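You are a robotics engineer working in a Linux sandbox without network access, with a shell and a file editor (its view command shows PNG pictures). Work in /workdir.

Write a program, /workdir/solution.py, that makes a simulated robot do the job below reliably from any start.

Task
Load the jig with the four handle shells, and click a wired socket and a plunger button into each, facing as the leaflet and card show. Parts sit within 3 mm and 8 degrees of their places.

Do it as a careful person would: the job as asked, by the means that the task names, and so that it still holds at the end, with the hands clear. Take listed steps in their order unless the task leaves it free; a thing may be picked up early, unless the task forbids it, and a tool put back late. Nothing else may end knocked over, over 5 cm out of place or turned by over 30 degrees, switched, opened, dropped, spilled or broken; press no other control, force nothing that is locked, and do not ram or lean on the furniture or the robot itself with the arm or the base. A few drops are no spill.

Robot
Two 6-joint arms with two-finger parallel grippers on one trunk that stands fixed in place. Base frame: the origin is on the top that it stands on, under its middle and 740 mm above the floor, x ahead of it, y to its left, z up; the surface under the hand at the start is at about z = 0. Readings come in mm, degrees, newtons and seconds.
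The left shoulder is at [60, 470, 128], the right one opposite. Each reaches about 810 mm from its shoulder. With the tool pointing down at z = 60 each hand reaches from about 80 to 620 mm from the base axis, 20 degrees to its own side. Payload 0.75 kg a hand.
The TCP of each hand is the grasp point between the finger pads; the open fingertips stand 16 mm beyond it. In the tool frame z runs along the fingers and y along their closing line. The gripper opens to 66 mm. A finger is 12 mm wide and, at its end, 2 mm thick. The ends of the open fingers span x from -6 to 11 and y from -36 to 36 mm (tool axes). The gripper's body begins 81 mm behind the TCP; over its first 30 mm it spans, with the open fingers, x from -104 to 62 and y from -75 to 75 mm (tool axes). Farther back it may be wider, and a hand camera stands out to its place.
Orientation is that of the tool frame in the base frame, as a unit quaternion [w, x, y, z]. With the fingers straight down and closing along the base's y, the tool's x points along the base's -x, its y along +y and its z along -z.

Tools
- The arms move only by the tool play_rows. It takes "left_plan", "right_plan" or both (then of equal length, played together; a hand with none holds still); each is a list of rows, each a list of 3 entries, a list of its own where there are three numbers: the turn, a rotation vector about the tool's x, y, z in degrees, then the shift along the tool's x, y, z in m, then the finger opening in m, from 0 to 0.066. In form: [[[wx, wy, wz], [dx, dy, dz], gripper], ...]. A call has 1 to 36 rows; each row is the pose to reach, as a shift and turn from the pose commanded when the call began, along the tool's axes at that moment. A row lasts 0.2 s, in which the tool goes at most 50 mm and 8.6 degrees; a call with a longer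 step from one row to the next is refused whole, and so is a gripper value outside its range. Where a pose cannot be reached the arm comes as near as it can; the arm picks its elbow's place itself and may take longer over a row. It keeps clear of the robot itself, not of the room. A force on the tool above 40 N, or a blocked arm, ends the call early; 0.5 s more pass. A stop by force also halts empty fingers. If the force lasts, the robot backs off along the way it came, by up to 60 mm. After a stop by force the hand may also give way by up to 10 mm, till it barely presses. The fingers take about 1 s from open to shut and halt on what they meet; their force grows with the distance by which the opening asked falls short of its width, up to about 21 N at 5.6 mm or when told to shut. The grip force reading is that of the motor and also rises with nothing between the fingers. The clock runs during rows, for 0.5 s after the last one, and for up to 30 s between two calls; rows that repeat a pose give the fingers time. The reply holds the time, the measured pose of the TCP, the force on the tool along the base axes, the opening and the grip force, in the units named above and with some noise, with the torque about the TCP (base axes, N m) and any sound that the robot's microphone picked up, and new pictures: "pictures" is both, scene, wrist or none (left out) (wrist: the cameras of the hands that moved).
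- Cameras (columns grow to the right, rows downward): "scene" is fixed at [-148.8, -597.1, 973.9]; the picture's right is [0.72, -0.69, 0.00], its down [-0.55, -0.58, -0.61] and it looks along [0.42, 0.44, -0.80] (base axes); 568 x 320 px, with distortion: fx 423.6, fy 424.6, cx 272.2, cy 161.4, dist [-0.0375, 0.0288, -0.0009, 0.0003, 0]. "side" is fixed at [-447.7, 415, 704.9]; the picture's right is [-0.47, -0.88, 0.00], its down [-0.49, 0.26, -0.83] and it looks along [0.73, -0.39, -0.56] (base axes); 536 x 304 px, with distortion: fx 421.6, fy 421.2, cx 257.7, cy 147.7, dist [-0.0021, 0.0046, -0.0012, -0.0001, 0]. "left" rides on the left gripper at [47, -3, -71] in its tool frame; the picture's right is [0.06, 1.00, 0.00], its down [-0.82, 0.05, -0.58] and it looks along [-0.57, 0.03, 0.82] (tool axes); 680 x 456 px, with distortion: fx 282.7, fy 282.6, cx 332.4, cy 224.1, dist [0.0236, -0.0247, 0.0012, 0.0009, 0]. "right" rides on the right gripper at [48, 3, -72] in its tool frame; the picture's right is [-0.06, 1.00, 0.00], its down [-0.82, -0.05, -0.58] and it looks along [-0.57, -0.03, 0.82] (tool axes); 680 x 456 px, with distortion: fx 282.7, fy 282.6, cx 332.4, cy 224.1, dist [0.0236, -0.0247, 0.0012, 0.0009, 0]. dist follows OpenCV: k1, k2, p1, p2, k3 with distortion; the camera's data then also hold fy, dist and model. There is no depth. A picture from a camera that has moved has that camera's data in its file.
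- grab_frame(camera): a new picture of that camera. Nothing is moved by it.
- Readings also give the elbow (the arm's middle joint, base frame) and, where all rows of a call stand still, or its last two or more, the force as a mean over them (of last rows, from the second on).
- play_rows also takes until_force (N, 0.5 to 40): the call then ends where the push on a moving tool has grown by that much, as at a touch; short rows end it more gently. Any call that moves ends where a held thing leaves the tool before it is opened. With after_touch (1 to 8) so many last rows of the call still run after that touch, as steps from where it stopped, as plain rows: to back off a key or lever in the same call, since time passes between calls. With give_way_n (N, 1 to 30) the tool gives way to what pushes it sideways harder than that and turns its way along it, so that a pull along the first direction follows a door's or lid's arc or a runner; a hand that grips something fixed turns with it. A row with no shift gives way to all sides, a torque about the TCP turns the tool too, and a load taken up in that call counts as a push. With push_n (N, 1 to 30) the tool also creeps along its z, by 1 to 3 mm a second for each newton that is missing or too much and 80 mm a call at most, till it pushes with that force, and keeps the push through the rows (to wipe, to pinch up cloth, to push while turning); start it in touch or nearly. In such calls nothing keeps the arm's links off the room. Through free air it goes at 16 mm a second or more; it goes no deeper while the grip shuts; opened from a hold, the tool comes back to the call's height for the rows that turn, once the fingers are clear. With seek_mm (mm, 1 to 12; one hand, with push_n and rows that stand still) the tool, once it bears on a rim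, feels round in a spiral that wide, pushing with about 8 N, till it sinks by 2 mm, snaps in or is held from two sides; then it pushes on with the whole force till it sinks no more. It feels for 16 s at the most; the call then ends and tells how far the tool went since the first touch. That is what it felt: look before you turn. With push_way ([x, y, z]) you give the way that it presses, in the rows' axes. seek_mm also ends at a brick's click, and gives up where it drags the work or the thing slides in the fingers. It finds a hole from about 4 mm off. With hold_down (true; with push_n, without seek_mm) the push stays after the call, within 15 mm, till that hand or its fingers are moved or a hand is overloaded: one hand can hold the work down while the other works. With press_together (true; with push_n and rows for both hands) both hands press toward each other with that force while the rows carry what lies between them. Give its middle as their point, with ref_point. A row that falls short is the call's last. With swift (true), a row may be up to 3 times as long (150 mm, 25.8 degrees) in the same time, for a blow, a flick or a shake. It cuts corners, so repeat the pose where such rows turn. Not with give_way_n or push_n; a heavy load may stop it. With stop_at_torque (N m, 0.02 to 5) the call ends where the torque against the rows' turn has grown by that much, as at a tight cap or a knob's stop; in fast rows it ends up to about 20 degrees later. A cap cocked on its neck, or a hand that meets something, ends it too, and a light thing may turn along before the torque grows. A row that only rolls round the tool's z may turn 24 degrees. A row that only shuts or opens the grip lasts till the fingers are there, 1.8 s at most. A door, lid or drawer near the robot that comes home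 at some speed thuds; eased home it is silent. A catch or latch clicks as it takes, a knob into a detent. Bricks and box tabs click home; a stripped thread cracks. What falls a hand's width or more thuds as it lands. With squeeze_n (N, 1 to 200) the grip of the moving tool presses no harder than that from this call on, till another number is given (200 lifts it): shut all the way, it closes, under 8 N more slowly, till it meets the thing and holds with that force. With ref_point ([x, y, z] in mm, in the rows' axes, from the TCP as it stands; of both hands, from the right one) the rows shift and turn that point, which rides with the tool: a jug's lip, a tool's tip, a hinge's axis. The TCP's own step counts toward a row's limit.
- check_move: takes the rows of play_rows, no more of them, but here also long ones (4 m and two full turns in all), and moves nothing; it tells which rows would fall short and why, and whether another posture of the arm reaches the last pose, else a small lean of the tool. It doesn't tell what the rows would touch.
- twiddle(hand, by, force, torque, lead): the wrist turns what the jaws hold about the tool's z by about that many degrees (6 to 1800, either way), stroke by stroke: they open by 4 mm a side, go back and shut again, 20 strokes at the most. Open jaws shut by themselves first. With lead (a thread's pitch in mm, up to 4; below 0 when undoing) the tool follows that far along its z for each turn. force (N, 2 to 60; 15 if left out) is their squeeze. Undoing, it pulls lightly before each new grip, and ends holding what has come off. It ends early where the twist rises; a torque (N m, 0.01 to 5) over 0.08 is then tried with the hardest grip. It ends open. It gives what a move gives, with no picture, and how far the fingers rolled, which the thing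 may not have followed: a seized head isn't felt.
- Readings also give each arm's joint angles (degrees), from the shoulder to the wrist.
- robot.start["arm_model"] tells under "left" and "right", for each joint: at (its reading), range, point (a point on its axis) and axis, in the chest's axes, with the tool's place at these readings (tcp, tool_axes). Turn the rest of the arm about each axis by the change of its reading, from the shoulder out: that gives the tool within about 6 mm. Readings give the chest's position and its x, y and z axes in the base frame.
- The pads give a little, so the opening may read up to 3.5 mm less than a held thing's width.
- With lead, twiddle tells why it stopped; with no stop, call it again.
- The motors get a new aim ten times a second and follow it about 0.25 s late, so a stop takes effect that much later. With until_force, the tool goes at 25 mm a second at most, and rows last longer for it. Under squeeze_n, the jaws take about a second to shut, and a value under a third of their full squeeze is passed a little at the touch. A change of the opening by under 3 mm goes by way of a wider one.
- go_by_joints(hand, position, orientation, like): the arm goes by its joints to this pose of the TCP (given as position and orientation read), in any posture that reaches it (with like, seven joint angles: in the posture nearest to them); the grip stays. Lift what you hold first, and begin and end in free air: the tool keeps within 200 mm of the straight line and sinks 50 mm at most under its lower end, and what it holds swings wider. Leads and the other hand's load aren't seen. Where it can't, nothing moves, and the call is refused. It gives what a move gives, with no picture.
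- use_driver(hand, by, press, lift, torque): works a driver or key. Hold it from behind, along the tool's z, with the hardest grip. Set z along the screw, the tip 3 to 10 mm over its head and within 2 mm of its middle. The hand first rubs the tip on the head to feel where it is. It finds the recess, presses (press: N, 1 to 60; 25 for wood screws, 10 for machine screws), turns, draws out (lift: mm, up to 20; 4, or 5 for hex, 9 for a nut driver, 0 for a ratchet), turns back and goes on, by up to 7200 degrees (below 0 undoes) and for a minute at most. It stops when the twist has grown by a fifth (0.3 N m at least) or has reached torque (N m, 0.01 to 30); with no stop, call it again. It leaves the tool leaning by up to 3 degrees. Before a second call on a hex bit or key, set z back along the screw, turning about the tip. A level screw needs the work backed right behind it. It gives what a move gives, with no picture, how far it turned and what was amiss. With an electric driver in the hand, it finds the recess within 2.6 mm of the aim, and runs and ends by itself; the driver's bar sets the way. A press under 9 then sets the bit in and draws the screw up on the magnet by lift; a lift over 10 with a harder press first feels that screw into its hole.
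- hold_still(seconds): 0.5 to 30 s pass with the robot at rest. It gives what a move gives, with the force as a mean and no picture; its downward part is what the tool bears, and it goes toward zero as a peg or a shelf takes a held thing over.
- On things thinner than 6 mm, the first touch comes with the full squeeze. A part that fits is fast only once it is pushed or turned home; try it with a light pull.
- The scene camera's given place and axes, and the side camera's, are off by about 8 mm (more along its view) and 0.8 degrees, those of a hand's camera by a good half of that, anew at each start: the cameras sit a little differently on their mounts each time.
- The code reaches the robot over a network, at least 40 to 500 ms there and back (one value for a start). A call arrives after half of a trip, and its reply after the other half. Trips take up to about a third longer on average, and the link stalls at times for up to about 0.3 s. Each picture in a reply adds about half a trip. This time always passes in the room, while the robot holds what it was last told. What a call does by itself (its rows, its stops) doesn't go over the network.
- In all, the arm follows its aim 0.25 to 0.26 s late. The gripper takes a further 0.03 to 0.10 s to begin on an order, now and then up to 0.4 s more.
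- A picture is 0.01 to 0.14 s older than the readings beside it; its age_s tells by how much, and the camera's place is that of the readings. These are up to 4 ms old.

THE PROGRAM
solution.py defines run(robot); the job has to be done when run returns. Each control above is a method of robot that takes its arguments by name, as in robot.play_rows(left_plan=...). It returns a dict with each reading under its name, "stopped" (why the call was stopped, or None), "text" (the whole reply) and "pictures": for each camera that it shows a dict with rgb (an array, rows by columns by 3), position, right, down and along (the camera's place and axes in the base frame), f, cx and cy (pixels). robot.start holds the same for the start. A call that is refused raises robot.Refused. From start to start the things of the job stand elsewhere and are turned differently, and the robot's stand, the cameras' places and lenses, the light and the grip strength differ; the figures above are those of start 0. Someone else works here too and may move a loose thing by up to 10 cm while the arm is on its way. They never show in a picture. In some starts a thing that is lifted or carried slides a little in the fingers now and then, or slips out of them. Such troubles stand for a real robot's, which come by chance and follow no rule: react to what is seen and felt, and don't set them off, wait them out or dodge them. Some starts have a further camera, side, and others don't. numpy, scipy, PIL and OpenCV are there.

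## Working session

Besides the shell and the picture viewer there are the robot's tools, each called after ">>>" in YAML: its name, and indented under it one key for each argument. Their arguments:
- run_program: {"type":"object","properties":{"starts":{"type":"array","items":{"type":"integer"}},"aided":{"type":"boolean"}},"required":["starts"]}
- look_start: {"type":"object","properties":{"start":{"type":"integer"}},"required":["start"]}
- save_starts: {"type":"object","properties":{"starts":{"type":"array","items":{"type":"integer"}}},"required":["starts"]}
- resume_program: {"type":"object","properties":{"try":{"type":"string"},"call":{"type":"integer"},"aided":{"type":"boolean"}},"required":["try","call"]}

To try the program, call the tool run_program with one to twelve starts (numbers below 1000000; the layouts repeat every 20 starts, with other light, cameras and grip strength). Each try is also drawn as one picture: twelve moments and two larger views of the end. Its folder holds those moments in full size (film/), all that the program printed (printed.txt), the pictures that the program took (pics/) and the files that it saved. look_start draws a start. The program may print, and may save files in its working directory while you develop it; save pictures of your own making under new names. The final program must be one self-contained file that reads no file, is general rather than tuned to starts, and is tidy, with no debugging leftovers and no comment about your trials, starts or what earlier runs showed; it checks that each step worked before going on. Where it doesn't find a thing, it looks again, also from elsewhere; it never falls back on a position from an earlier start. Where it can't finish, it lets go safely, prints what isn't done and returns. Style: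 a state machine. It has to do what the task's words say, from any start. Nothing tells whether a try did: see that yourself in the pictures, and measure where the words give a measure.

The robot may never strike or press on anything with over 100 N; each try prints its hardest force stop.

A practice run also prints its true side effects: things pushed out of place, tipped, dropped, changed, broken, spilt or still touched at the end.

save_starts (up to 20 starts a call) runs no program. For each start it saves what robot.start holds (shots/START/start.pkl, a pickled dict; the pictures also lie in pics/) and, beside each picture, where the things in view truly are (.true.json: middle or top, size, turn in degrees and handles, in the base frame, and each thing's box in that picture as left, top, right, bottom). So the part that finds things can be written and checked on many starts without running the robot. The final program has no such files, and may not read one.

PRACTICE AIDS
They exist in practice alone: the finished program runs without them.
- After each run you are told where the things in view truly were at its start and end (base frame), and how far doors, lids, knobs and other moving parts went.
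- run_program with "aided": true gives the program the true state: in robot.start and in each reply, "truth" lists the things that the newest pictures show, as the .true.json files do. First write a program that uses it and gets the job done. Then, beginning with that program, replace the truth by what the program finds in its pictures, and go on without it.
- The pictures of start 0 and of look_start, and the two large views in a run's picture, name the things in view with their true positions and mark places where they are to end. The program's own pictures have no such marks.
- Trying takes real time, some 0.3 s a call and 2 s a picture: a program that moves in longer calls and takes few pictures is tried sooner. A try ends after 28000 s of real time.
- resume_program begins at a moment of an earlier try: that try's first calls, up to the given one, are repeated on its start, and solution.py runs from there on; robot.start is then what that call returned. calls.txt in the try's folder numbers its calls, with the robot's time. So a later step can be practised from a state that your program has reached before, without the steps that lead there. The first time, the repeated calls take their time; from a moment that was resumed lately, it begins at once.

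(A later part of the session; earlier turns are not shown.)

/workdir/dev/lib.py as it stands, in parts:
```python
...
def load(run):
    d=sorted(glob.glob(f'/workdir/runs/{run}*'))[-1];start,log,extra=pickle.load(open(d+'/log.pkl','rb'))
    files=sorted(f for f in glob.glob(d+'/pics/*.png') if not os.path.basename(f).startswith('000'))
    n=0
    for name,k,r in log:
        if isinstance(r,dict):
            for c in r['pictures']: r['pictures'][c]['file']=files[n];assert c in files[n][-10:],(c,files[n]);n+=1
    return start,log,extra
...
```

```bash
cd /workdir; cat src/f_site.py; cat dev/ed.py
```

```text
# --------------------------------------------------------------------------- free space

class Relief:
    """The heights of things over the table, on a grid of 1 mm."""

    CORNER, SIZE = np.array([-320, -700]), np.array([1200, 1400])

    def __init__(self, things, base=None):
        self.grown = {}
        fine, coarse = np.zeros((2, *self.SIZE), np.float32)
        if base is not None:
            fine[:] = base.heights
        for thing in things:
            large = thing.body.corners[:, 2].max() > 60
            points = apply(thing.pose, thing.body.skin(5.0 if large else 1.0))
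            np.maximum.at(coarse if large else fine, self.cells(points), points[:, 2])
        self.heights = np.maximum(fine, cv2.dilate(coarse, np.ones((7, 7), np.uint8)))

    def cells(self, points):
        cells = np.clip(points[..., :2] - self.CORNER + 0.5, 0, self.SIZE - 1).astype(np.int32)
        return cells[..., 0], cells[..., 1]

    def height(self, points, margin=1):
        """The greatest height within the margin around each point."""
        if margin not in self.grown:
            disc = cv2.getStructuringElement(cv2.MORPH_ELLIPSE, (2 * margin + 1,) * 2)
            self.grown[margin] = cv2.dilate(self.heights, disc)
        return self.grown[margin][self.cells(points)]

    def gap(self, poses, points, margin):
        """For each pose, the least height of the points over what lies below them."""
        gaps = []
        for some in np.array_split(poses.reshape(-1, 4, 4), poses.size * len(points) // 4000000 + 1):
            placed = apply(some, points)
            gaps.append((placed[..., 2] - self.height(placed, margin)).min(-1))
        return np.concatenate(gaps).reshape(poses.shape[:-2])

    def bulk_gap(self, tools):
        """Room around the hand's body, to the things below, the robot's post and the walls."""
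        placed = apply(tools, BULK[::3])
        to_post = norm(placed - (placed @ POST_AXIS)[..., None] * POST_AXIS).min(-1) - 60
        to_wall = 560 - np.abs(placed[..., 1]).max(-1)
        return np.min([self.gap(tools, BULK, 14) - 6, to_post, to_wall], 0)

    def in_sight(self, eyes, target, spare):
        """Whether a point can be seen from each eye, apart from what is within spare of it."""
        lines = target + unit(eyes - target)[..., None, :] * np.arange(spare, 330, 3)[:, None]
        beyond = norm(lines - target) > norm(eyes - target)[..., None]
        return (beyond | (lines[..., 2] > self.height(lines))).all(-1)


class Pilot:
    """Moves the arms through free space, one at a time."""

    TUCKED = np.array([0, -95, 90, 0, 95, 0])

    def __init__(self, arms):
        self.arms, self.barred, self.parked = arms, [], set()

    def ease(self, arm, tools):
        """1 where the arm is comfortable at these poses, below 0 where it can't take them."""
        joints = arm.joints_for(tools)
        ease = np.minimum(np.minimum(arm.room(joints) / 12, (joints[..., 2] - 17) / 22), 1)
        for owner, pose in self.barred:
            near = (norm(tools[..., :3, 3] - pose[:3, 3]) < 30) & (angle_between(tools, pose) < 20)
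            ease = np.where(near & (owner is arm), -1, ease)
        return ease

    @staticmethod
    def rise(arm, tool, height):
        """Joints on the way up until the fingertips are at the height, drawn in where needed."""
        lift = max(height - apply(tool, TIP)[2], 0)
        inward = unit((arm.shoulder - tool[:3, 3]) * [1, 1, 0])
        shares = np.linspace(0, 1, int(lift / 20) + 2)[:, None]
        for pull in (0, 15, 40, 80, 130):
            path = arm.joints_for(move(*(shares * lift * Z + shares ** 2 * pull * inward).T) @ tool)
            if arm.room(path[-1]) > 3:
                break
        return path

    def route(self, arm, goal, relief, load):
        """A joint path up, across and down that keeps clear of everything."""
        cloud = np.vstack([finger_cloud(round(max(arm.width, arm.opening)))[::3], load])
        least = relief.bulk_gap(np.array([arm.tool, goal])).min() - 3
        for height, drawn_in in ((70, 0), (100, 0), (150, 0), (220, 0), (150, 0.5), (150, 1), (300, 1)):
            up, down = self.rise(arm, arm.tool, height), self.rise(arm, goal, height)[::-1]
            ends = np.array([up[-1], down[0]])
            tucked = ends + drawn_in * (self.TUCKED - ends) * [0, 1, 1, 1, 1, 0]
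            knots = [ends[0], *tucked, ends[1]]
            across = np.vstack([np.linspace(a, b, int(np.abs(b - a).max() / 2) + 2)
                                for a, b in zip(knots, knots[1:])])
            upright = arm.tool_at(np.vstack([up, down]))
            if (relief.gap(arm.tool_at(across), cloud, 14).min() > 14
                    and relief.bulk_gap(arm.tool_at(across)).min() > min(12, least)
                    and relief.bulk_gap(upright).min() > min(0, least)
                    and arm.room(across).min() > min(0, arm.room(ends).min() - 1)):
                return np.vstack([up[1:], tucked, down])
        return None

    def travel(self, arm, goal, relief, load=np.zeros((0, 3)), onward=None):
        """Take the tool to the goal; onward is a pose that it has to reach from there."""
        for other in self.arms:
            if other is not arm:
                self.park(other, relief)
        self.go(arm, goal, relief, load, onward)

    def go(self, arm, goal, relief, load=np.zeros((0, 3)), onward=None):
        path = self.route(arm, goal, relief, load)
        beyond = np.zeros((0, 6)) if onward is None else arm.joints_for(onward)
        with self.heading_for(arm, goal if onward is None else onward):
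            if path is None or not arm.can_follow(np.vstack([path, beyond])):
                raise Unreachable(f"the {arm.side} arm has no free way to a pose")
            self.parked.discard(arm)
            arm.follow(path, rest=2)

    @contextlib.contextmanager
    def heading_for(self, arm, goal):
        """Bars a goal from later plans if it turns out to be out of reach."""
        try:
            yield
        except Unreachable:
            self.barred.append((arm, goal))
            raise

    def clear(self, arm):
        """Raise the fingertips above all parts."""
        if apply(arm.tool, TIP)[2] < 60:
            arm.follow(self.rise(arm, arm.tool, 70)[1:])

    def park(self, arm, relief):
        if arm not in self.parked:
            self.go(arm, move(330, arm.sign * 440, 250) @ pointing(0), relief)
            self.parked.add(arm)

    def viewpoint(self, target, distance, relief, earlier=(), arms=None, spare=14):
        """The best arm and tool pose to look at a point, from another side than the earlier eyes."""
        yaws, pitches = combinations(np.arange(-180, 180, 15), [-25, -12, 0, 12, 25, 38])
        attitudes, best = pointing(yaws, pitches), (-np.inf, None, None)
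        for arm in arms or self.arms:
            sight = apply(arm.mount, distance * np.array([0, -0.26, 0.966]))
            tools = move(*(target - apply(attitudes, sight)).T) @ attitudes
            eyes = apply(tools, arm.mount[:3, 3])
            slant = np.degrees(np.arccos(unit(eyes - target)[:, 2]))
            ease = self.ease(arm, tools)
            score = ease - np.abs(slant - 30) / 40 + relief.in_sight(eyes, target, spare) * 2
            score -= np.abs(arm.joints_for(tools) - arm.joints).max(1) / 600
            for eye in earlier:
                apart = np.degrees(np.arccos(np.clip(unit(eyes - target) @ unit(eye - target), -1, 1)))
                score -= np.maximum(50 - apart, 0) / 20
            free = (relief.gap(tools, finger_cloud(WIDE)[::3], 14) > 8) & (relief.bulk_gap(tools) > 4)
            score[~free | (ease < 0)] = -np.inf
            if score.max() > best[0]:
                best = score.max(), arm, tools[score.argmax()]
        if best[1] is None:
            raise Unreachable("a place can't be looked at")
        return best[1:]


def sub(f,a,b):
    f='/workdir/src/'+f;s=open(f).read();assert s.count(a)==1,(f,a,s.count(a));open(f,'w').write(s.replace(a,b))
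def between(f,a,b,new):
    f='/workdir/src/'+f;s=open(f).read();i=s.index(a);j=s.index(b,i+1);open(f,'w').write(s[:i]+new+s[j:])
```

```bash
cd /workdir; cat src/k_job.py
```

```text
# --------------------------------------------------------------------------- the job

# Tool poses from which a hand camera sees its half of the table: x, y, z, yaw and pitch.
STATIONS = ((320, 340, 250, -90, 15), (360, 460, 250, -90, 0), (440, 380, 250, 180, 30),
            (360, 180, 250, 150, 30), (280, 60, 250, 150, 15), (320, 60, 250, 30, 30),
            (40, 180, 250, 0, 30), (-40, 180, 250, 30, 0))
DITHER = ((0, 0), (0, 0), (0, 0.7), (0, -0.7), (0.8, 0), (-0.8, 0))
MOST_SURVEYS, MOST_FAILURES, MOST_STEPS = 7, 7, 500


class Job:
    """The state machine: each state is a method that does one step and returns the next state."""

    def __init__(self, robot):
        self.robot = robot
        self.arms = [Arm(robot, side) for side in ("left", "right")]
        self.rig, self.pilot, self.bench = Rig(self.arms), Pilot(self.arms), Bench(self.arms)
        self.kinds = [Shell(), Socket(), Button()]
        self.random = np.random.default_rng(0)
        self.surveys = self.inspections = 0
        # The part at hand, its nest, whether it only goes aside, and its pose in the fingers.
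        self.part = self.nest = self.aside = self.plan = self.held = self.seat = None

    def run(self):
        state = self.survey
        for _ in range(MOST_STEPS):
            say('==', state.__name__, self.part and self.part.kind.name, self.nest, self.plan and self.plan.arm.side)  # DEV
            try:
                state = state()
            except (Trouble, self.robot.Refused) as trouble:
                print(f"{state.__name__}: {trouble}")
                say('TROUBLE', trouble)  # DEV
                state = self.recover
            if state is None:
                break
        self.finish()

    # ----------------------------------------------------------------------- looking

    def view_of(self, point, distance, earlier=(), arms=None, spare=14):
        """A picture of a point, from another side than the earlier ones."""
        relief = self.bench.relief()
        for choice in (arms, arms, None, None):
            with contextlib.suppress(Unreachable):
                arm, tool = self.pilot.viewpoint(point, distance, relief, [view.eye for view in earlier],
                                                 choice, spare)
                if arm.opening < WIDE:
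                    self.pilot.clear(arm)
                    arm.grip(WIDE)
                self.pilot.travel(arm, tool, relief)
                return arm.photograph()
        raise Trouble("a place can't be looked at")

    def tour(self, arm):
        """Pictures of an arm's half of the table. The first tour also calibrates on the fingers."""
        views, relief = [], self.bench.relief()
        for x, y, z, yaw, pitch in STATIONS:
            dx, dy, turned = self.random.uniform(-25, 25, 3) * (self.surveys > 1)
            tool = move(x + dx, arm.sign * y + dy, z) @ pointing(arm.sign * yaw + turned, pitch)
            with contextlib.suppress(Unreachable):
                self.pilot.travel(arm, tool, relief)
                if not views and self.surveys == 1:
                    arm.grip(14)
                    self.rig.see_fingers(arm.photograph())
                if arm.opening < WIDE:
                    arm.grip(WIDE)
                views.append(arm.photograph())
        for view in views[3:] + views[:3]:
            if self.rig.sightings_of(arm, fingers=True) < 4:
                self.rig.see_fingers(view)
        return views

    def calibrate(self, views):
        """Calibrate on the jig, from afar and then from nearby. Returns the added views."""
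        rest = views
        for _ in range(3):
            rest = [view for view in rest if self.rig.see_jig(view) is None]
        if min(self.rig.sightings_of(arm) for arm in self.arms) < 2:
            raise Trouble("the jig isn't seen well enough")
        for view in views:
            view.update()
        self.bench.place_fixtures(self.rig.jig, views)
        close = []
        for arm in self.arms[::-1]:
            for y in (-20, 40, 100):
                with contextlib.suppress(Trouble):
                    point = apply(self.rig.jig, [0, arm.sign * y, 0])
                    close.append(self.view_of(point, 165, close[-2:], [arm]))
                    self.rig.see_jig(close[-1])
        say('rig', self.rig.values, [(self.rig.sightings_of(a), self.rig.sightings_of(a, True)) for a in self.arms])  # DEV
        return close

    def survey(self):
        """Look at the whole table and find all that is loose on it."""
        self.surveys += 1
        self.part, bench = None, self.bench
        views = [view for arm in self.arms for view in self.tour(arm)]
        if bench.jig is None:
            views += self.calibrate(views)
        else:
            places = [ghost for _, ghost in bench.ghosts[-2:]] + [bench.nest(k)[:3, 3] for k in (0, 3)]
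            for place in places:
                with contextlib.suppress(Trouble):
                    views.append(self.view_of(place, 220, views[-1:]))
        for view in views:
            view.update()
        bench.place_fixtures(self.rig.jig, views)
        before, bench.loose = bench.loose, []
        for kind in self.kinds:
            bench.gather(kind, views)
        for part, old in itertools.product(bench.loose, before):
            if part.kind is old.kind and norm(part.centre - old.centre) < 20:
                part.failures, part.put_at, part.fitted = old.failures, old.put_at, old.fitted
        for t in bench.fixtures.values(): say('  fixture', t.centre, round(yaw_of(t.pose)))  # DEV
        for p in bench.loose: say('  part', p.kind.name, brief(p))  # DEV
        return self.choose

    def wanting(self, kind):
        """The nests that still want a part of this kind."""
        if kind.crown is None:
            return [k for k, shell in enumerate(self.bench.nests) if shell is None]
        return [k for k, shell in enumerate(self.bench.nests) if shell and kind not in shell.fitted]

    def choose(self):
        """Shells come first, then sockets, then buttons; what is in their way goes aside."""
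        bench = self.bench
        self.part = self.plan = None
        if bench.jig is None:
            return self.survey if self.surveys < MOST_SURVEYS else None
        usable = [part for part in bench.loose if part.failures < MOST_FAILURES]
        for kind in self.kinds:
            nests, parts = self.wanting(kind), [part for part in usable if part.kind is kind]
            if nests and not parts and self.surveys < MOST_SURVEYS:
                return self.survey
            if not nests or not parts:
                continue
            for part in usable if kind.crown is None else ():
                if part.kind.crown is not None and bench.crowds_jig(part) and part.failures < 3:
                    rank = sum(other.kind is part.kind and other.centre[1] > part.centre[1] for other in usable)
                    self.part, self.nest, self.aside = part, max(len(NEST_YS) - 1 - rank, 0), True
                    return self.look
            middle = np.mean([part.centre for part in parts], 0)
            self.nest = max(nests, key=lambda k: norm(bench.nest(k)[:3, 3] - middle) - 60 * bench.misses[k])
            seat = Thing(kind.body, bench.nest(self.nest) @ kind.seat)
            self.part = min(parts, key=lambda part: abs(part.centre[1] - seat.centre[1])
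                            + 150 * part.failures - 400 * bench.crowds_jig(part))
            blockers = [part for part in usable
                        if seat.distance_to(apply(part.pose, part.body.skin(8.0))) < 5]
            if blockers and self.part not in blockers:
                self.part = blockers[0]
            self.aside = self.part.kind is not kind
            return self.look
        return self.inspect

    def look(self):
        """Find the chosen part exactly, in close views."""
        part, bench, views = self.part, self.bench, []
        kind, arms = part.kind, Planner(bench, self.pilot, part, self.nest).likely_arms()
        for wanted in (None, 0.5, 0.42, 0.3):
            views.append(self.view_of(part.centre, kind.distance, views, arms, kind.radius))
            fit = wanted and bench.relocate(part, views, 30 + int(3 * kind.blur))
            if fit: say('  look', brief(Thing(part.body, fit.pose)), 'score %.2f n %d' % (fit.score, fit.count), 'moved', twist_of(inv(part.pose) @ fit.pose))  # DEV
            if fit and fit.score > wanted:
                part.pose = fit.pose
                bench.settle(part, 0.5)
                bench.refine(part, views)
                return self.pick
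            if len(views) == 3 and not fit:
                break
        return self.search

    def search(self):
        """The part is not where it was: look around there, and failing that everywhere."""
        part, views = self.part, []
        part.failures += 1
        for _ in range(3):
            views.append(self.view_of(part.centre, 250, views))
        fit = self.bench.relocate(part, views, 150)
        if fit is not None and norm(apply(fit.pose, part.body.centre) - part.centre) > 15:
            part.pose = fit.pose
            return self.choose
        self.bench.loose.remove(part)
        self.bench.ghosts.append((part.kind, part.centre))
        return self.survey if self.surveys < MOST_SURVEYS else self.choose

    def see_held(self):
        """Find the part between the fingers, where it may have slid. Returns the picture."""
        arm, part = self.plan.arm, self.part
        view = arm.photograph()
        if arm.width < self.plan.width / 2 - 0.5:
            raise Trouble(f"the {part.kind.name} is no longer in the fingers")
        closing = np.abs(self.held[1, :3])
        spreads = np.r_[0.7 - 0.45 * closing, 0.8 + 2.2 * closing]
        fit = part.kind.fit(arm.tool @ self.held, [view], (), spreads, (6, 4, 2.5, 1.5))
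        first = fit.score  # DEV
        if fit.score < 0.45:
            along, out, turned = combinations((-3, 0, 3), (-2, 1, 4), (-14, 0, 14))
            slides = move(along, 0, out) @ move(*TIP) @ turn(Y, turned) @ move(*-TIP)
            fits = [part.kind.fit(arm.tool @ slide @ self.held, [view], (), spreads) for slide in slides]
            other = max(fits, key=Fit.merit)
            fit = other if other.score > fit.score + 0.08 else fit
        say('  held %.2f %.2f n %d w %.1f' % (first, fit.score, fit.count, arm.width), twist_of(inv(arm.tool @ self.held) @ fit.pose), 'tip', apply(inv(fit.pose) @ arm.tool, TIP))  # DEV
        if fit.score > 0.3:
            self.held = inv(arm.tool) @ fit.pose
        part.pose = arm.tool @ self.held
        return view

    def see_nest(self, view, nest):
        """Where a nest lies in a view; this takes out what the calibration misses there."""
        jig = self.bench.jig.pose
        fit = Fit(JIG, jig, [view], (7, 4, 2.5, 2), (jig, (1, 1, 0.4, 0.1, 0.1, 0.15)),
                  self.bench.parts(), jig_edges, 6, 0.01)
        say('  jig %.2f n %d' % (fit.score, fit.count), twist_of(inv(self.bench.nest(nest)) @ fit.pose @ move(y=NEST_YS[nest])))  # DEV
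        return (fit.pose if fit.score > 0.45 and fit.count > 40 else jig) @ move(y=NEST_YS[nest])

    def see_shell(self, view, nest, spreads):
        """A nest's pose in a view, and the fit of the shell in it."""
        place, shell = self.see_nest(view, nest), self.bench.nests[nest]
        screens = [self.bench.jig] + self.bench.parts(without=shell) + shell.contents()
        fit = shell.kind.fit(place, [view], screens, spreads)
        say('  shell %.2f n %d' % (fit.score, fit.count), twist_of(inv(place) @ fit.pose))  # DEV
        return place, fit

    def sits_well(self, nest):
        """Whether the shell of a nest is seen in it, from one side or another."""
        views = []
        for _ in range(3):
            views.append(self.view_of(apply(self.bench.nest(nest), SHELL.centre), 170, views, None, 45))
            place, fit = self.see_shell(views[-1], nest, (1.5, 1.5, 0.7, 1.5, 1.5, 1.5))
            if fit.score > 0.36 and (np.abs(twist_of(inv(place) @ fit.pose)) < (2, 2, 2, 3.5, 2.5, 3)).all():
                return True
        return False

    # ----------------------------------------------------------------------- handling

    def pick(self):
        part, bench = self.part, self.bench
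        planner = Planner(bench, self.pilot, part, self.nest)
        self.plan = plan = planner.plan(map(planner.offer, self.arms), self.aside)
        say('  plan', told(plan, part))  # DEV
        arm, kind = plan.arm, part.kind
        self.pilot.clear(arm)
        arm.grip(plan.opening)
        goal = part.pose @ plan.grasp
        self.pilot.travel(arm, goal @ move(z=-kind.hover - 12), bench.relief(), onward=goal)
        arm.glide(goal @ move(z=6 - kind.hover))
        fit = kind.fit(part.pose, [arm.photograph()], bench.screens(part.centre, part),
                       (0.5, 0.5, 0.5, 0.8, 0.8, 0.8), (8, 5, 3, 2, 1.5))
        say('  hover %.2f n %d' % (fit.score, fit.count), apply(fit.pose, part.body.centre) - part.centre, twist_of(inv(part.pose) @ fit.pose)[3:])  # DEV
        if fit.score < 0.3:
            raise Trouble(f"the {kind.name} is not where it was")
        part.pose = fit.pose
        goal = part.pose @ plan.grasp
        with self.pilot.heading_for(arm, goal):
            arm.glide(goal @ move(z=-0.6 * kind.hover))
            arm.settle(goal @ move(z=-0.4 * kind.hover), 0.8, 1.5, 3)
            for back in (0.22 * kind.hover, 2.5, 0):
                arm.glide(goal @ move(z=-back), learn=back > 3)
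            arm.settle(goal, 0.9, 0.7, 2, learn=False)
        miss = twist_of(move(*-TIP) @ inv(goal) @ arm.tool @ move(*TIP))
        if norm(miss[:3]) > 0.12 * kind.radius + 0.5:
            raise Trouble(f"the fingers don't get around the {kind.name}")
        arm.grip(0)
        say('  grasp miss', miss[:3], 'width', arm.width)  # DEV
        if not plan.width - 3 < arm.width < plan.width + 1.2:
            arm.grip(max(plan.opening, arm.width + 5))
            raise Trouble(f"the {kind.name} is not gripped as it should be")
        self.held = inv(plan.grasp @ move(miss[0], 0, miss[2]))
        arm.lift(8)
        self.pilot.clear(arm)
        self.see_held()
        return self.carry

    def carry(self):
        """Take the part over its place, which is planned anew if the grip no longer suits it."""
        part, plan, bench = self.part, self.plan, self.bench
        grasp = inv(self.held)
        planner = Planner(bench, self.pilot, part, self.nest)
        if not planner.still_suits(plan, grasp):
            offer = Offer(plan.arm, grasp[None], [plan.width], np.array([plan.opening]), np.zeros(1))
            self.plan = plan = planner.plan([offer], self.aside, 1.3)
            say('  replan', told(plan, part))  # DEV
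        goal = plan.place @ grasp
        load = apply(self.held, part.body.feet)
        self.pilot.travel(plan.arm, move(z=part.kind.hover) @ goal, planner.relief, load, goal)
        return self.set_down if plan.nest is None else self.insert

    def let_go(self, spare):
        """Open the fingers by so much and draw them back."""
        arm = self.plan.arm
        self.part.pose, self.held = arm.tool @ self.held, None
        arm.grip(arm.width + spare)
        arm.glide(move(z=4) @ arm.tool @ move(z=-self.part.kind.hover / 2), learn=False)

    def set_down(self):
        """Put the part on the table, to grip it anew."""
        arm, part, kind = self.plan.arm, self.part, self.part.kind
        self.see_held()
        goal = self.plan.place @ inv(self.held)
        hand = apply(goal, fingers(round(arm.width)).corners)[:, 2].min()
        goal = move(z=max(-hand, 0)) @ goal
        for height in (14, 7, 3, 0.5, -0.8):
            arm.glide(move(z=height) @ goal, learn=height > 2)
        say('  down', twist_of(inv(self.plan.place) @ arm.tool @ self.held)[:3])  # DEV
        self.let_go(max(self.plan.opening - arm.width, 8))
        rests = [move(*part.pose[:2, 3]) @ turn(Z, yaw) @ lowered(rest[0], part.body)
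                 for rest in kind.rests for yaw in range(0, 360, 3)]
        part.pose = rests[angle_between(np.array(rests), part.pose).argmin()]
        part.put_at.append(part.centre)
        part.failures += len(part.put_at) > 3
        return self.choose if self.aside or len(part.put_at) > 3 else self.look

    def aim(self):
        """Find the held part and its seat in one picture."""
        view, kind, nest = self.see_held(), self.part.kind, self.plan.nest
        if kind.crown is None:
            self.seat = self.see_nest(view, nest)
        else:
            place, fit = self.see_shell(view, nest, (0.2, 0.2, 0.05, 0.05, 0.05, 0.2))
            self.seat = (fit.pose if fit.score > 0.28 else place) @ kind.seat
        if kind.misfit(inv(self.held)) > 1.4:
            raise Trouble(f"the {kind.name} has slid too far in the fingers")
        return self.seat @ inv(self.held)

    def insert(self):
        """Lower the part into its seat; where it lands on a rim, lift it and aim again."""
        arm, kind = self.plan.arm, self.part.kind
        snaps, goal = arm.snaps, self.aim()
        with self.pilot.heading_for(arm, goal):
            for height in np.linspace(kind.hover, kind.mouth + 2, 4)[1:]:
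                arm.glide(move(z=height) @ goal)
            for offset in DITHER:
                self.aim()
                goal = self.seat @ move(*offset) @ inv(self.held)
                arm.settle(move(z=kind.mouth) @ goal, 0.4, 1.8)
                for height in np.linspace(kind.mouth, -1, 5)[1:]:
                    say('   at', twist_of(inv(self.seat) @ arm.tool @ self.held)[:3], arm.snaps - snaps)  # DEV
                    arm.glide(move(z=height) @ goal, learn=height > 0.6 * kind.mouth)
                for _ in range(kind.shoves):
                    say('   at', twist_of(inv(self.seat) @ arm.tool @ self.held)[:3], arm.snaps - snaps)  # DEV
                    if arm.snaps == snaps:
                        arm.shove(2.5)
                say('   end', twist_of(inv(self.seat) @ arm.tool @ self.held)[:3], arm.snaps - snaps)  # DEV
                if arm.snaps > snaps or (inv(self.seat) @ arm.tool @ self.held)[2, 3] < kind.sunk:
                    self.let_go(kind.release)
                    if kind.crown is None:
                        return self.check_shell
                    return self.clicked if arm.snaps > snaps else self.press
                arm.glide(move(z=kind.mouth + 4) @ goal, learn=False)
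        self.bench.misses[self.plan.nest] += 1
        raise Trouble(f"the {kind.name} doesn't go into its place")

    def press(self):
        """Push the part home with the closed fingers, until it is heard to click."""
        arm, kind = self.plan.arm, self.part.kind
        snaps, attitude = arm.snaps, self.seat @ self.plan.grasp
        goal = move(*(apply(self.seat, kind.crown) - apply(attitude, TIP))) @ attitude
        arm.glide(move(z=18) @ goal, learn=False)
        arm.grip(0)
        for offset in DITHER[1:4]:
            aim = move(*self.seat[:3, :2] @ offset) @ goal
            arm.glide(move(z=11) @ aim)
            arm.settle(move(z=6) @ aim, 0.7, 1.5, 3)
            for height in (2, -1.5):
                arm.glide(move(z=height) @ aim, learn=False)
            for _ in range(5):
                say('   press', apply(inv(self.seat) @ arm.tool, TIP), arm.snaps - snaps)  # DEV
                if arm.snaps > snaps:
                    break
                arm.shove(3)
            arm.glide(move(z=18) @ aim, learn=False)
            if arm.snaps > snaps:
                return self.clicked
        raise Trouble(f"the {kind.name} doesn't click")

    def clicked(self):
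        self.bench.loose.remove(self.part)
        self.bench.nests[self.plan.nest].fitted.append(self.part.kind)
        return self.choose

    def check_shell(self):
        """A shell that only waits in another nest stays among the loose parts."""
        bench, part, nest = self.bench, self.part, self.plan.nest
        part.pose = bench.nest(nest)
        if nest != self.nest:
            part.put_at.append(part.centre)
            return self.look
        bench.loose.remove(part)
        bench.nests[nest] = part
        if not self.sits_well(nest):
            self.unseat(nest)
        return self.choose

    def unseat(self, nest):
        shell, self.bench.nests[nest] = self.bench.nests[nest], None
        print(f"the shell doesn't sit in nest {nest + 1}")
        shell.failures += 1
        self.bench.loose.append(shell)

    def inspect(self):
        """At the end, see that all shells still sit in their nests."""
        self.inspections += 1
        amiss = [k for k, shell in enumerate(self.bench.nests) if shell and not self.sits_well(k)]
        for nest in amiss:
            self.unseat(nest)
        return self.choose if amiss and self.inspections < 4 else None

    def recover(self):
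        """After trouble: rise, put down what is still held, and choose again."""
        part = self.part
        if part is not None:
            part.failures += 1
        if self.held is not None:
            arm = self.plan.arm
            arm.grip(0)
            part.pose = arm.tool @ self.held
            if arm.width < self.plan.width / 2 - 0.5:
                part.pose, self.held = lowered(part.pose, part.body), None
            elif part.failures > MOST_FAILURES + 1:
                self.put_down_here()
        for arm in self.arms:
            self.pilot.clear(arm)
        if self.held is None:
            return self.choose
        self.aside, self.plan = True, self.plan._replace(place=None)
        return self.carry

    def put_down_here(self):
        """Lower the held part onto whatever is below it, and let go."""
        arm = self.plan.arm
        with contextlib.suppress(Trouble):
            points = np.vstack([apply(self.held, self.part.body.feet), finger_cloud(round(arm.width))])
            arm.lift(1 - self.bench.relief(without=self.part).gap(arm.tool, points, 1))
        self.let_go(8)

    def finish(self):
        """Let go, move the hands clear and tell what isn't done."""
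        with contextlib.suppress(Trouble, self.robot.Refused):
            if self.held is not None:
                self.put_down_here()
        for arm in self.arms:
            with contextlib.suppress(Trouble, self.robot.Refused):
                self.pilot.clear(arm)
                self.pilot.park(arm, self.bench.relief())
        missing = [f"nest {k + 1} has no {kind.name}" for k, shell in enumerate(self.bench.nests)
                   for kind in self.kinds if shell is None or kind not in [shell.kind] + shell.fitted]
        print("Not done: " + "; ".join(missing) if missing else "All four shells are loaded and fitted.")


def run(robot):
    Job(robot).run()
```

```bash
cd /workdir; cat src/i_bench.py src/h_kinds.py; cat dev/rec.py dev/e1.py; cat build.sh
```

```text
# --------------------------------------------------------------------------- the work place

class Bench:
    """What is known to be on the table."""

    FIXTURES = ((LEAFLET, "pale"), (CARD, "pale"), (TRAY, "pale"), (BLOCK, "dark"))

    def __init__(self, arms):
        self.feet = [Thing(POST_FOOT, move())] + [Thing(ARM_FOOT, move(*arm.shoulder[:2])) for arm in arms]
        self.jig, self.fixtures = None, {}
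        self.ground = Relief(self.feet)
        self.loose, self.nests, self.ghosts = [], [None] * len(NEST_YS), []
        self.misses = [0] * len(NEST_YS)

    def nest(self, index):
        return self.jig.pose @ move(y=NEST_YS[index])

    def parts(self, without=None):
        parts = [part for part in self.loose + self.nests if part not in (None, without)]
        return parts + [inner for part in parts for inner in part.contents()]

    def relief(self, without=None):
        return Relief(self.parts(without), self.ground)

    def screens(self, point, without=None):
        """The things that may hide something at a point."""
        low = [thing for body, thing in self.fixtures.items() if body in (TRAY, BLOCK)]
        return [thing for thing in [self.jig] + low + self.parts(without) if thing.distance_to(point) < 45]

    def crowds_jig(self, part):
        """Whether a part lies where a shell goes, or too near that to be gripped later."""
        points = apply(inv(self.jig.pose) @ part.pose, np.vstack([[0, 0, 7], part.body.feet]))
        beyond = norm(np.maximum(np.abs(points[:, :2]) - [52.5, 130], 0))
        return beyond[0] < 27 or beyond.min() < 5

    def place_fixtures(self, jig, views):
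        self.jig = Thing(JIG, jig)
        known = self.feet + [self.jig, Thing(POST, move())]
        for body, tint in self.FIXTURES:
            fit = find_fixture(body, tint, [view.without(known) for view in views])
            if fit is not None and fit.score > 0.42:
                self.fixtures[body] = Thing(body, fit.pose)
            known += [self.fixtures[body]] if body in self.fixtures else []
        self.ground = Relief(self.feet + [self.jig] + list(self.fixtures.values()))

    def is_taken(self, point, kind, without, reach):
        """Whether the tint at a point is explained by a known part."""
        return any(other.distance_to(point) < reach * (2 if other.body is SHELL else 1)
                   for other in self.parts(without) if other.kind is kind or SOCKET not in (other.body, kind.body))

    def identify(self, kind, hint, views, without=None):
        """The fit of a part at a hint, if it looks like one."""
        fit = kind.identify(hint, views, self.ground, self.screens(hint, without))
        return fit if fit and fit.likeness > 0.15 and fit.score > 0.25 else None

    def same_as(self, kind, fit, without=None):
        """The known part that a fit shows once more, if there is one."""
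        middle = apply(fit.pose, kind.body.centre)
        return next((other for other in self.parts(without)
                     if other.kind is kind and norm(other.centre - middle) < kind.spacing), None)

    def gather(self, kind, views):
        """Find all loose parts of a kind in views of the whole table."""
        tall = self.feet + [Thing(POST, move())]
        tall += [thing for body, thing in self.fixtures.items() if body in (LEAFLET, CARD)]
        tall += [part for part in self.parts() if part.body is SHELL and kind.body is BUTTON]
        merits = {}
        for hint in kind.hints([view.without(tall) for view in views], count=14):
            if sum(part.kind is kind for part in self.parts()) == len(self.nests):
                break
            doubts = sum(norm(ghost - hint) < 25 for sort, ghost in self.ghosts if sort is kind)
            if doubts < 2 and not self.is_taken(hint, kind, None, 7):
                fit = self.identify(kind, hint, views)
                same = fit and self.same_as(kind, fit)
                if fit and not same:
                    self.loose.append(Part(kind, fit.pose))
                    merits[self.loose[-1]] = fit.merit()
                elif fit and fit.merit() > merits.get(same, np.inf):
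                    same.pose, merits[same] = fit.pose, fit.merit()

    def relocate(self, part, views, reach):
        """The best fit of a part within reach of where it was."""
        kind, (x, y, _) = part.kind, part.centre
        hints = kind.hints(views, (x - reach, x + reach, y - reach, y + reach), 2 + reach // 30)
        hints = [hint for hint in hints if not self.is_taken(hint, kind, part, 3)]
        fits = [kind.fit(part.pose, views, self.screens(part.centre, part), reaches=(7, 4, 2.5, 1.5))]
        fits = [fit for fit in fits if fit.score > 0.45]
        for hint in hints:
            fit = self.identify(kind, hint, views, part)
            if fit and not self.same_as(kind, fit, part):
                fits.append(fit)
                if fit.score > 0.45:
                    break
        return max(fits, key=Fit.merit, default=None)

    def refine(self, part, views):
        """Correct the poses of a part's loose neighbours from views of it."""
        for other in self.loose:
            if other is not part and other.distance_to(part.centre) < 30 + part.kind.radius:
                fit = other.kind.fit(other.pose, views, self.screens(other.centre, other), reaches=(7, 4, 2.5, 1.5))
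                if fit.score > 0.45 and fit.count > 40:
                    other.pose = fit.pose

    def settle(self, part, share):
        """Move a part by a share of the way to where it would touch what is under it."""
        under = self.relief(without=part)
        gap = under.gap(part.pose, part.body.skin(4.0), 0)
        flat = apply(part.pose, part.body.feet)[:, 2].min()
        gap = min([gap, flat, flat - PLATE_TOP], key=abs)
        if abs(gap) < 5:
            part.pose = move(z=-share * gap) @ part.pose


# --------------------------------------------------------------------------- kinds of part

ALL_ROUND = np.arange(-180, 180, 7.5)
CLOSING = (turn(Z, 90), np.eye(4), turn(X, 90))


def resting(up):
    """The least turn that brings a direction of a body to the vertical."""
    up = unit(np.array(up, float))
    return turn(unit(np.cross(up, Z)), np.degrees(np.arccos(up[2])))


def under_pads(points, margin):
    """Which points of the tool frame lie within the outline of the fingers, grown by the margin."""
    behind = TIP[2] - points[..., 2]
    return (behind > -margin) & (np.abs(points[..., 0] - TIP[0]) < 5 + 0.277 * behind + margin)


def pinches(body, block, axis, leans, offsets, depths, cost=0.0):
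    """Grasps that close on a block of a body along an axis, as tool poses, widths and costs."""
    low, high = block.min(0), block.max(0)
    lean, offset, depth, flip = combinations(leans, offsets, depths, (0, 180))
    poses = (move(*(low + high) / 2) @ CLOSING[axis] @ turn(Y, lean) @ DOWN
             @ move(offset, 0, depth) @ turn(Z, flip) @ move(*-TIP))
    width = (high - low)[axis]
    shares = [0.5 if k == axis else np.arange(0.05, 1, 0.1) for k in range(3)]
    face = low + (high - low) * np.stack(combinations(*shares), 1)
    hold = under_pads(apply(inv(poses), face), -0.6).mean(1) * np.prod(high - low) / width
    rest = apply(inv(poses), body.skin(2.5 if width < 30 else 10.0))
    aside = np.abs(rest[..., 1]) - width / 2
    struck = under_pads(rest, 0.7) & (aside > 1) & (aside < 7 + 0.45 * (TIP[2] - rest[..., 2]))
    good = (hold > 5) & ~struck.any(1)
    return poses[good], np.full(good.sum(), width), cost + 7 / hold[good]


class Kind(Looks):
    """How a sort of part is handled.

    grasps, widths and costs tell the ways to hold it. At its seat, the fingers close along
    axis, and their tips and lean have to be within leeway of ideal. rests are the attitudes it
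    can be put down in, with the tips about x and y from which it falls into them. hover and
    mouth are heights over the seat, sunk is the height below which it is in, and a part that
    clicks is pressed at its crown.
    """

    families = seat = axis = ideal = leeway = rests = crown = None
    distance, radius, spacing = 145, 22, 16
    hover, mouth, sunk, release, shoves = 28, 10, 3.6, 3.3, 1

    def __init__(self):
        tables = [pinches(self.body, *family) for family in self.families]
        self.grasps, self.widths, self.costs = [np.concatenate(column) for column in zip(*tables)]

    def misfit(self, grasps):
        """How badly each grasp suits the seat; 1 is the edge of what fits."""
        backs = -grasps[..., :3, 2]
        values = np.concatenate([apply(grasps, TIP), np.degrees(np.arcsin(backs[..., :2] * 0.999))], -1)
        proper = (np.abs(grasps[..., self.axis, 1]) > 0.97) & (backs[..., 2] > 0)
        shares = np.abs(values - self.ideal) / self.leeway
        return np.where(proper, (shares ** 3).sum(-1) ** (1 / 3), np.inf)

    @staticmethod
    def stage(pose):
        """0 for a part that is upright, 1 for one that lies and 2 for one on its head."""
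        return int(np.digitize(tilt_of(pose), (55, 125)))


class Shell(Kind):
    name, body, sign = "handle shell", SHELL, "purple"
    marks = [("purple", SHELL.skin(16.0)[::4] * [0.98, 0.96, 0.96], 1.0)]
    attitudes = turn(Z, np.arange(0, 360, 6))
    twins, sway, blur, step = turn(Z, [0, 180]), (6, 4, 8), 10.0, 5.0

    families = [(box(-45, 35, -22.05, 22.05, 2, 27), 1, np.arange(-30, 31, 7.5),
                 (-20, -10, 0, 10, 20), (-5, -1, 2))]
    seat, axis, ideal, leeway = move(), 1, (-5, 0, 15, 0, 0), (28, 4, 8, 40, 10)
    rests = [(np.eye(4), (0,), (0,))]
    distance, radius, spacing = 200, 45, 35
    hover, mouth, sunk, release = 36, 18, 2.5, 9.0

    @staticmethod
    def select(edges):
        return (edges.outward[:, 2] > 0.5) & (edges.points[:, 2] > 4)


class Socket(Kind):
    name, body, sign = "wired socket", SOCKET, "red"
    marks = [("lead", np.vstack([LEAD[1:], (LEAD[1:] + LEAD[:-1]) / 2]), 0.7),
             ("black", box(-2, 2, -5.5, 5.5, 5, 9.5), 0.15), ("pale", PLUG + 0.8 * np.eye(3), 0.15)]
    attitudes = nudge(np.c_[np.zeros((12000, 3)), Rotation.random(12000, 0).as_rotvec(degrees=True)])

    families = [(box(-2.7, 2.7, -6.07, 6.07, 4, 10.1), 1, ALL_ROUND, (-3, -1, 1, 3), (-0.5, 0.5, 1.5, 3)),
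                (box(-2.7, 2.7, -4.8, 4.8, 2, 10.1), 0, ALL_ROUND, (-4, -2, 0, 2, 4), (-2, 0, 2), 0.2),
                (box(-2.39, 2.39, -2.23, 2.23, -1.09, 1.09) + PLUG, 1, ALL_ROUND, (-2, 0, 2), (1, 3), 0.3)]
    seat, axis, ideal, leeway = move(23.85), 1, (-0.7, 0, 6.6, 7, 0), (2.6, 2.5, 1.8, 20, 9)
    rests = [(resting((0.49, 0, 0.87)), (-20, 0, 20), (-12, 0, 15, 30, 42)),
             (resting((-1, 0, 0)), (0,), (-8, 0, 8))]
    crown = np.array([-0.7, 0, 12.2])


class Button(Kind):
    name, body, sign = "plunger button", BUTTON, "speck"
    marks = [("spot", np.vstack([prism(arc(0, 0, 3.9, 0, 315, 8), *ends)
                                 for ends in ((0.5, 18.6), (6, 13))]), 1.0)]
    attitudes = np.concatenate([turn(Z, np.arange(0, 360, 10)) @ turn(X, tip) for tip in (0, 90)])
    twins = np.concatenate([end @ turn(Z, np.arange(0, 360, 45))
                            for end in (np.eye(4), move(z=19.15) @ turn(X, 180))])
    sway = (6, 6, 6)

    families = [(box(-4.6, 4.6, -3.86, 0.6, 4.5, 19.15), 0, ALL_ROUND, (-4.5, -3, -1.5, 0, 1.5, 3, 4.5),
                 (-2.5, -1.5, -0.5, 0.5, 1.5)),
                (box(-4, 4, -3.86, 3.5, 0, 19.15), 2, ALL_ROUND[::2], (0,), (0, 2), 1.5)]
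    seat, axis = move(19.9, -13.55, 1.8), 0
    ideal, leeway = (0, 1.2, 12.5, 0, 18), (2.5, 3, 3, 9, 15)
    rests = [(np.eye(4), (-6, 0, 6), (0,)), (resting((0, 1, 0)), (-15, 0, 15), (0,)),
             (resting((0, -1, 0)), (-15, 0, 15), (0,))]
    crown = np.array([0, 0, 19.15])
    spacing, mouth, sunk, release, shoves = 9, 8, 2.2, 4.5, 3


class Part(Thing):
    """A shell, socket or button. A shell keeps the kinds that are clicked into it."""

    def __init__(self, kind, pose):
        super().__init__(kind.body, pose)
        self.kind, self.fitted = kind, []
        self.failures, self.put_at = 0, []

    def contents(self):
        return [Part(kind, self.pose @ kind.seat) for kind in self.fitted]



import pickle, time, traceback
class Rec:
    def __init__(s,robot): s._r=robot;s.start=robot.start;s.Refused=robot.Refused;s.log=[];s.f=open('dev.txt','w')
    def __getattr__(s,name):
        def call(**k):
            try: r=getattr(s._r,name)(**k)
            except s.Refused as e:
                s.log.append((name,k,e.args));s.say('REFUSED',name,e);raise
            s.log.append((name,k,{**r,'pictures':{c:{a:b for a,b in p.items() if a!='rgb'} for c,p in (r.get('pictures') or {}).items()}} if isinstance(r,dict) else r))
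            return r
        return call
    def say(s,*a): print('[%d]'%len(s.log),*a,file=s.f,flush=True)
    def close(s): pickle.dump((s.start,s.log,None),open('log.pkl','wb'))
np.set_printoptions(suppress=True,precision=2,linewidth=170)
_run=run
def run(robot):
    global say
    r=Rec(robot);say=r.say
    try: _run(r)
    except Exception: traceback.print_exc()
    finally: r.close()
def brief(t): return '%s y%.0f up %s'%(t.centre.round(1),yaw_of(t.pose),t.pose[2,:3])
def told(p,part):
    g=p.grasp;return '%s cost %.1f w %.1f/%.1f tip %s back %s camx %s slant %.0f/%.0f -> nest %s %s ease %.2f'%(p.arm.side,p.cost,p.width,p.opening,apply(g,TIP).round(1),-g[:3,2],g[:3,0].round(1),180-tilt_of(part.pose@g),180-tilt_of(p.place@g),p.nest,brief(Thing(part.body,p.place)),p.arm.joints_for(p.place@g)[2])
def run(robot):
    L,R=arms=[Arm(robot,s) for s in ('left','right')];D=[]
    def do(a,tag,c,rest=1):
        a.play(c,rest=rest);D.append((a.side,tag,a.command.copy(),a.joints.copy(),a.reply['time']))
    def wait(a,tag,s):
        a.read(robot.hold_still(seconds=s));D.append((a.side,tag,a.command.copy(),a.joints.copy(),a.reply['time']))
    L.follow(L.joints_for(move(330,440,250)@pointing(0)));a=R
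    for y in (-110,-10):
        a.follow(a.joints_for(move(320,y,130)@pointing(0,8)));a.glide(move(320,y,90)@pointing(0,8));c=a.command.copy();do(a,'start',c)
        wait(a,'wait',1);wait(a,'wait',3)
        for j,big,small in ((1,2.6,.15),(2,1.5,.1),(0,.6,.06)):
            e=np.eye(6)[j]
            for sgn in (1,-1,1):
                c=c+sgn*big*e;do(a,f'big{j}',c)
                for k in range(4 if y==-110 else 2): c=c+sgn*small*e;do(a,f'small{j}',c)
            wait(a,'wait',2)
            if j==1: c=c-1.0*e;do(a,'mid',c)
    pickle.dump(D,open('D.pkl','wb'))
#!/bin/bash
# ./build.sh dev | final
cd /workdir
if [ "$1" = final ]; then cat src/[a-y]_*.py | grep -v '# DEV$' > solution.py; else cat src/[a-y]_*.py dev/rec.py > solution.py; fi
python -m py_compile solution.py && rm -rf __pycache__ && wc -l solution.py
```

```bash
cd /workdir; ls; ls -d */ ; f=$(find . -name D.pkl | head -1); echo $f; python - <<E
import pickle,numpy as np
np.set_printoptions(suppress=True,precision=2,linewidth=170)
D=pickle.load(open("$f",'rb'))
pc=pq=None
for s,t,c,q,tm in D[:56]:
    if pc is not None:
        j=int(t[-1]) if t[-1].isdigit() else 1
        print(t.ljust(7),'dc %5.2f dq %5.2f lag %5.2f'%((c-pc)[j],(q-pq)[j],(q-c)[j]), ' others dq',(q-pq))
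    pc,pq=c,q
E
```

```text
build.sh
dev
pics
runs
shots
solution.py
src
start0
v
dev/
pics/
runs/
shots/
src/
start0/
v/
./runs/014_start41/D.pkl
wait    dc  0.00 dq  0.06 lag -0.54  others dq [ 0.04  0.06  0.03 -0.07 -0.    0.06]
wait    dc  0.00 dq  0.03 lag -0.51  others dq [-0.07  0.03  0.17  0.01 -0.03 -0.08]
big1    dc  2.60 dq  2.38 lag -0.74  others dq [ 0.03  2.38  0.05  0.01 -0.05  0.01]
small1  dc  0.15 dq  0.10 lag -0.79  others dq [-0.01  0.1  -0.05  0.01  0.11 -0.01]
small1  dc  0.15 dq  0.30 lag -0.64  others dq [-0.03  0.3  -0.05  0.04  0.07  0.06]
small1  dc  0.15 dq  0.05 lag -0.74  others dq [ 0.03  0.05 -0.03 -0.07  0.07  0.06]
small1  dc  0.15 dq  0.26 lag -0.63  others dq [-0.06  0.26  0.13  0.1  -0.15 -0.12]
big1    dc -2.60 dq -0.56 lag  1.40  others dq [ 0.04 -0.56  0.1  -0.13 -0.1   0.1 ]
small1  dc -0.15 dq -0.03 lag  1.53  others dq [ 0.01 -0.03  0.    0.    0.02  0.01]
small1  dc -0.15 dq -0.08 lag  1.59  others dq [-0.06 -0.08  0.03  0.07 -0.03 -0.08]
small1  dc -0.15 dq -0.02 lag  1.72  others dq [ 0.02 -0.02 -0.03 -0.08  0.13  0.05]
small1  dc -0.15 dq -0.36 lag  1.52  others dq [ 0.   -0.36 -0.05  0.04  0.    0.01]
big1    dc  2.60 dq  0.22 lag -0.87  others dq [ 0.03  0.22  0.11 -0.06 -0.07 -0.09]
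small1  dc  0.15 dq  0.32 lag -0.70  others dq [-0.02  0.32 -0.1   0.04  0.11  0.08]
small1  dc  0.15 dq  0.01 lag -0.84  others dq [ 0.    0.01  0.01  0.   -0.02 -0.  ]
small1  dc  0.15 dq  0.43 lag -0.56  others dq [ 0.    0.43 -0.03  0.04  0.09 -0.14]
small1  dc  0.15 dq  0.16 lag -0.56  others dq [ 0.01  0.16 -0.04  0.02  0.04  0.  ]
wait    dc  0.00 dq  0.02 lag -0.54  others dq [ 0.    0.02  0.03  0.   -0.05 -0.01]
mid     dc -1.00 dq -0.01 lag  0.45  others dq [-0.01 -0.01  0.02 -0.   -0.01 -0.01]
big2    dc  1.50 dq  0.93 lag -0.69  others dq [-0.04  0.07  0.93  0.04  0.05  0.13]
small2  dc  0.10 dq -0.02 lag -0.82  others dq [ 0.03  0.03 -0.02 -0.08  0.08 -0.06]
small2  dc  0.10 dq  0.64 lag -0.27  others dq [ 0.02 -0.14  0.64 -0.03 -0.25  0.11]
small2  dc  0.10 dq  0.06 lag -0.31  others dq [-0.03 -0.02  0.06  0.07 -0.13 -0.06]
small2  dc  0.10 dq  0.43 lag  0.02  others dq [ 0.   -0.02  0.43 -0.05 -0.17 -0.01]
big2    dc -1.50 dq -1.27 lag  0.25  others dq [-0.04  0.08 -1.27  0.05  0.37 -0.08]
small2  dc -0.10 dq -0.30 lag  0.05  others dq [ 0.05 -0.02 -0.3  -0.01  0.15  0.08]
small2  dc -0.10 dq -0.40 lag -0.25  others dq [ 0.01 -0.01 -0.4  -0.12  0.17 -0.04]
small2  dc -0.10 dq -0.03 lag -0.18  others dq [ 0.01  0.01 -0.03  0.    0.02  0.01]
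small2  dc -0.10 dq  0.11 lag  0.03  others dq [ 0.   -0.09  0.11 -0.01 -0.18 -0.  ]
big2    dc  1.50 dq  0.98 lag -0.49  others dq [-0.    0.11  0.98  0.01 -0.19 -0.07]
small2  dc  0.10 dq  0.02 lag -0.57  others dq [-0.03 -0.    0.02  0.08  0.06 -0.06]
small2  dc  0.10 dq -0.04 lag -0.71  others dq [ 0.03  0.04 -0.04 -0.07  0.08  0.06]
small2  dc  0.10 dq  0.35 lag -0.46  others dq [-0.03 -0.09  0.35  0.1  -0.19  0.03]
small2  dc  0.10 dq  0.25 lag -0.31  others dq [-0.02 -0.05  0.25 -0.07 -0.11 -0.02]
wait    dc  0.00 dq  0.00 lag  0.36  others dq [ 0.04  0.    0.06 -0.07  0.02  0.06]
big0    dc  0.60 dq  0.34 lag -0.15  others dq [ 0.34 -0.    0.06  0.03 -0.08 -0.02]
small0  dc  0.06 dq  0.01 lag -0.20  others dq [ 0.01 -0.01  0.02  0.   -0.01  0.01]
small0  dc  0.06 dq  0.01 lag -0.25  others dq [ 0.01 -0.01  0.02  0.   -0.01  0.01]
small0  dc  0.06 dq  0.18 lag -0.12  others dq [ 0.18  0.01 -0.03 -0.04  0.09  0.2 ]
small0  dc  0.06 dq  0.02 lag -0.16  others dq [ 0.02 -0.02  0.04  0.   -0.02  0.02]
big0    dc -0.60 dq -0.19 lag  0.25  others dq [-0.19 -0.01  0.07  0.13 -0.05 -0.24]
small0  dc -0.06 dq -0.12 lag  0.18  others dq [-0.12 -0.01  0.03 -0.   -0.02  0.11]
small0  dc -0.06 dq -0.03 lag  0.22  others dq [-0.03 -0.02  0.03 -0.   -0.01 -0.02]
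small0  dc -0.06 dq -0.01 lag  0.27  others dq [-0.01 -0.01  0.03 -0.   -0.02 -0.01]
small0  dc -0.06 dq -0.01 lag  0.32  others dq [-0.01  0.01 -0.02 -0.    0.01 -0.01]
big0    dc  0.60 dq  0.10 lag -0.18  others dq [ 0.1  -0.01 -0.   -0.    0.02 -0.13]
small0  dc  0.06 dq  0.02 lag -0.22  others dq [ 0.02 -0.   -0.01  0.    0.02  0.02]
small0  dc  0.06 dq  0.10 lag -0.19  others dq [ 0.1   0.05 -0.1  -0.07  0.13  0.01]
small0  dc  0.06 dq  0.08 lag -0.17  others dq [ 0.08 -0.01 -0.01  0.01  0.01  0.08]
small0  dc  0.06 dq -0.01 lag -0.23  others dq [-0.01 -0.05  0.05  0.08 -0.09 -0.03]
wait    dc  0.00 dq  0.01 lag  0.29  others dq [ 0.02  0.01 -0.04  0.    0.02  0.03]
start   dc 13.23 dq 14.74 lag  1.79  others dq [  6.2   14.74 -33.65   0.26  12.85   8.23]
wait    dc  0.00 dq -0.05 lag  1.75  others dq [-0.01 -0.05  0.09 -0.   -0.04 -0.02]
wait    dc  0.00 dq -0.07 lag  1.68  others dq [-0.03 -0.07  0.08  0.   -0.02  0.09]
big1    dc  2.60 dq  0.51 lag -0.42  others dq [-0.05  0.51  0.21  0.11 -0.24  0.  ]
```

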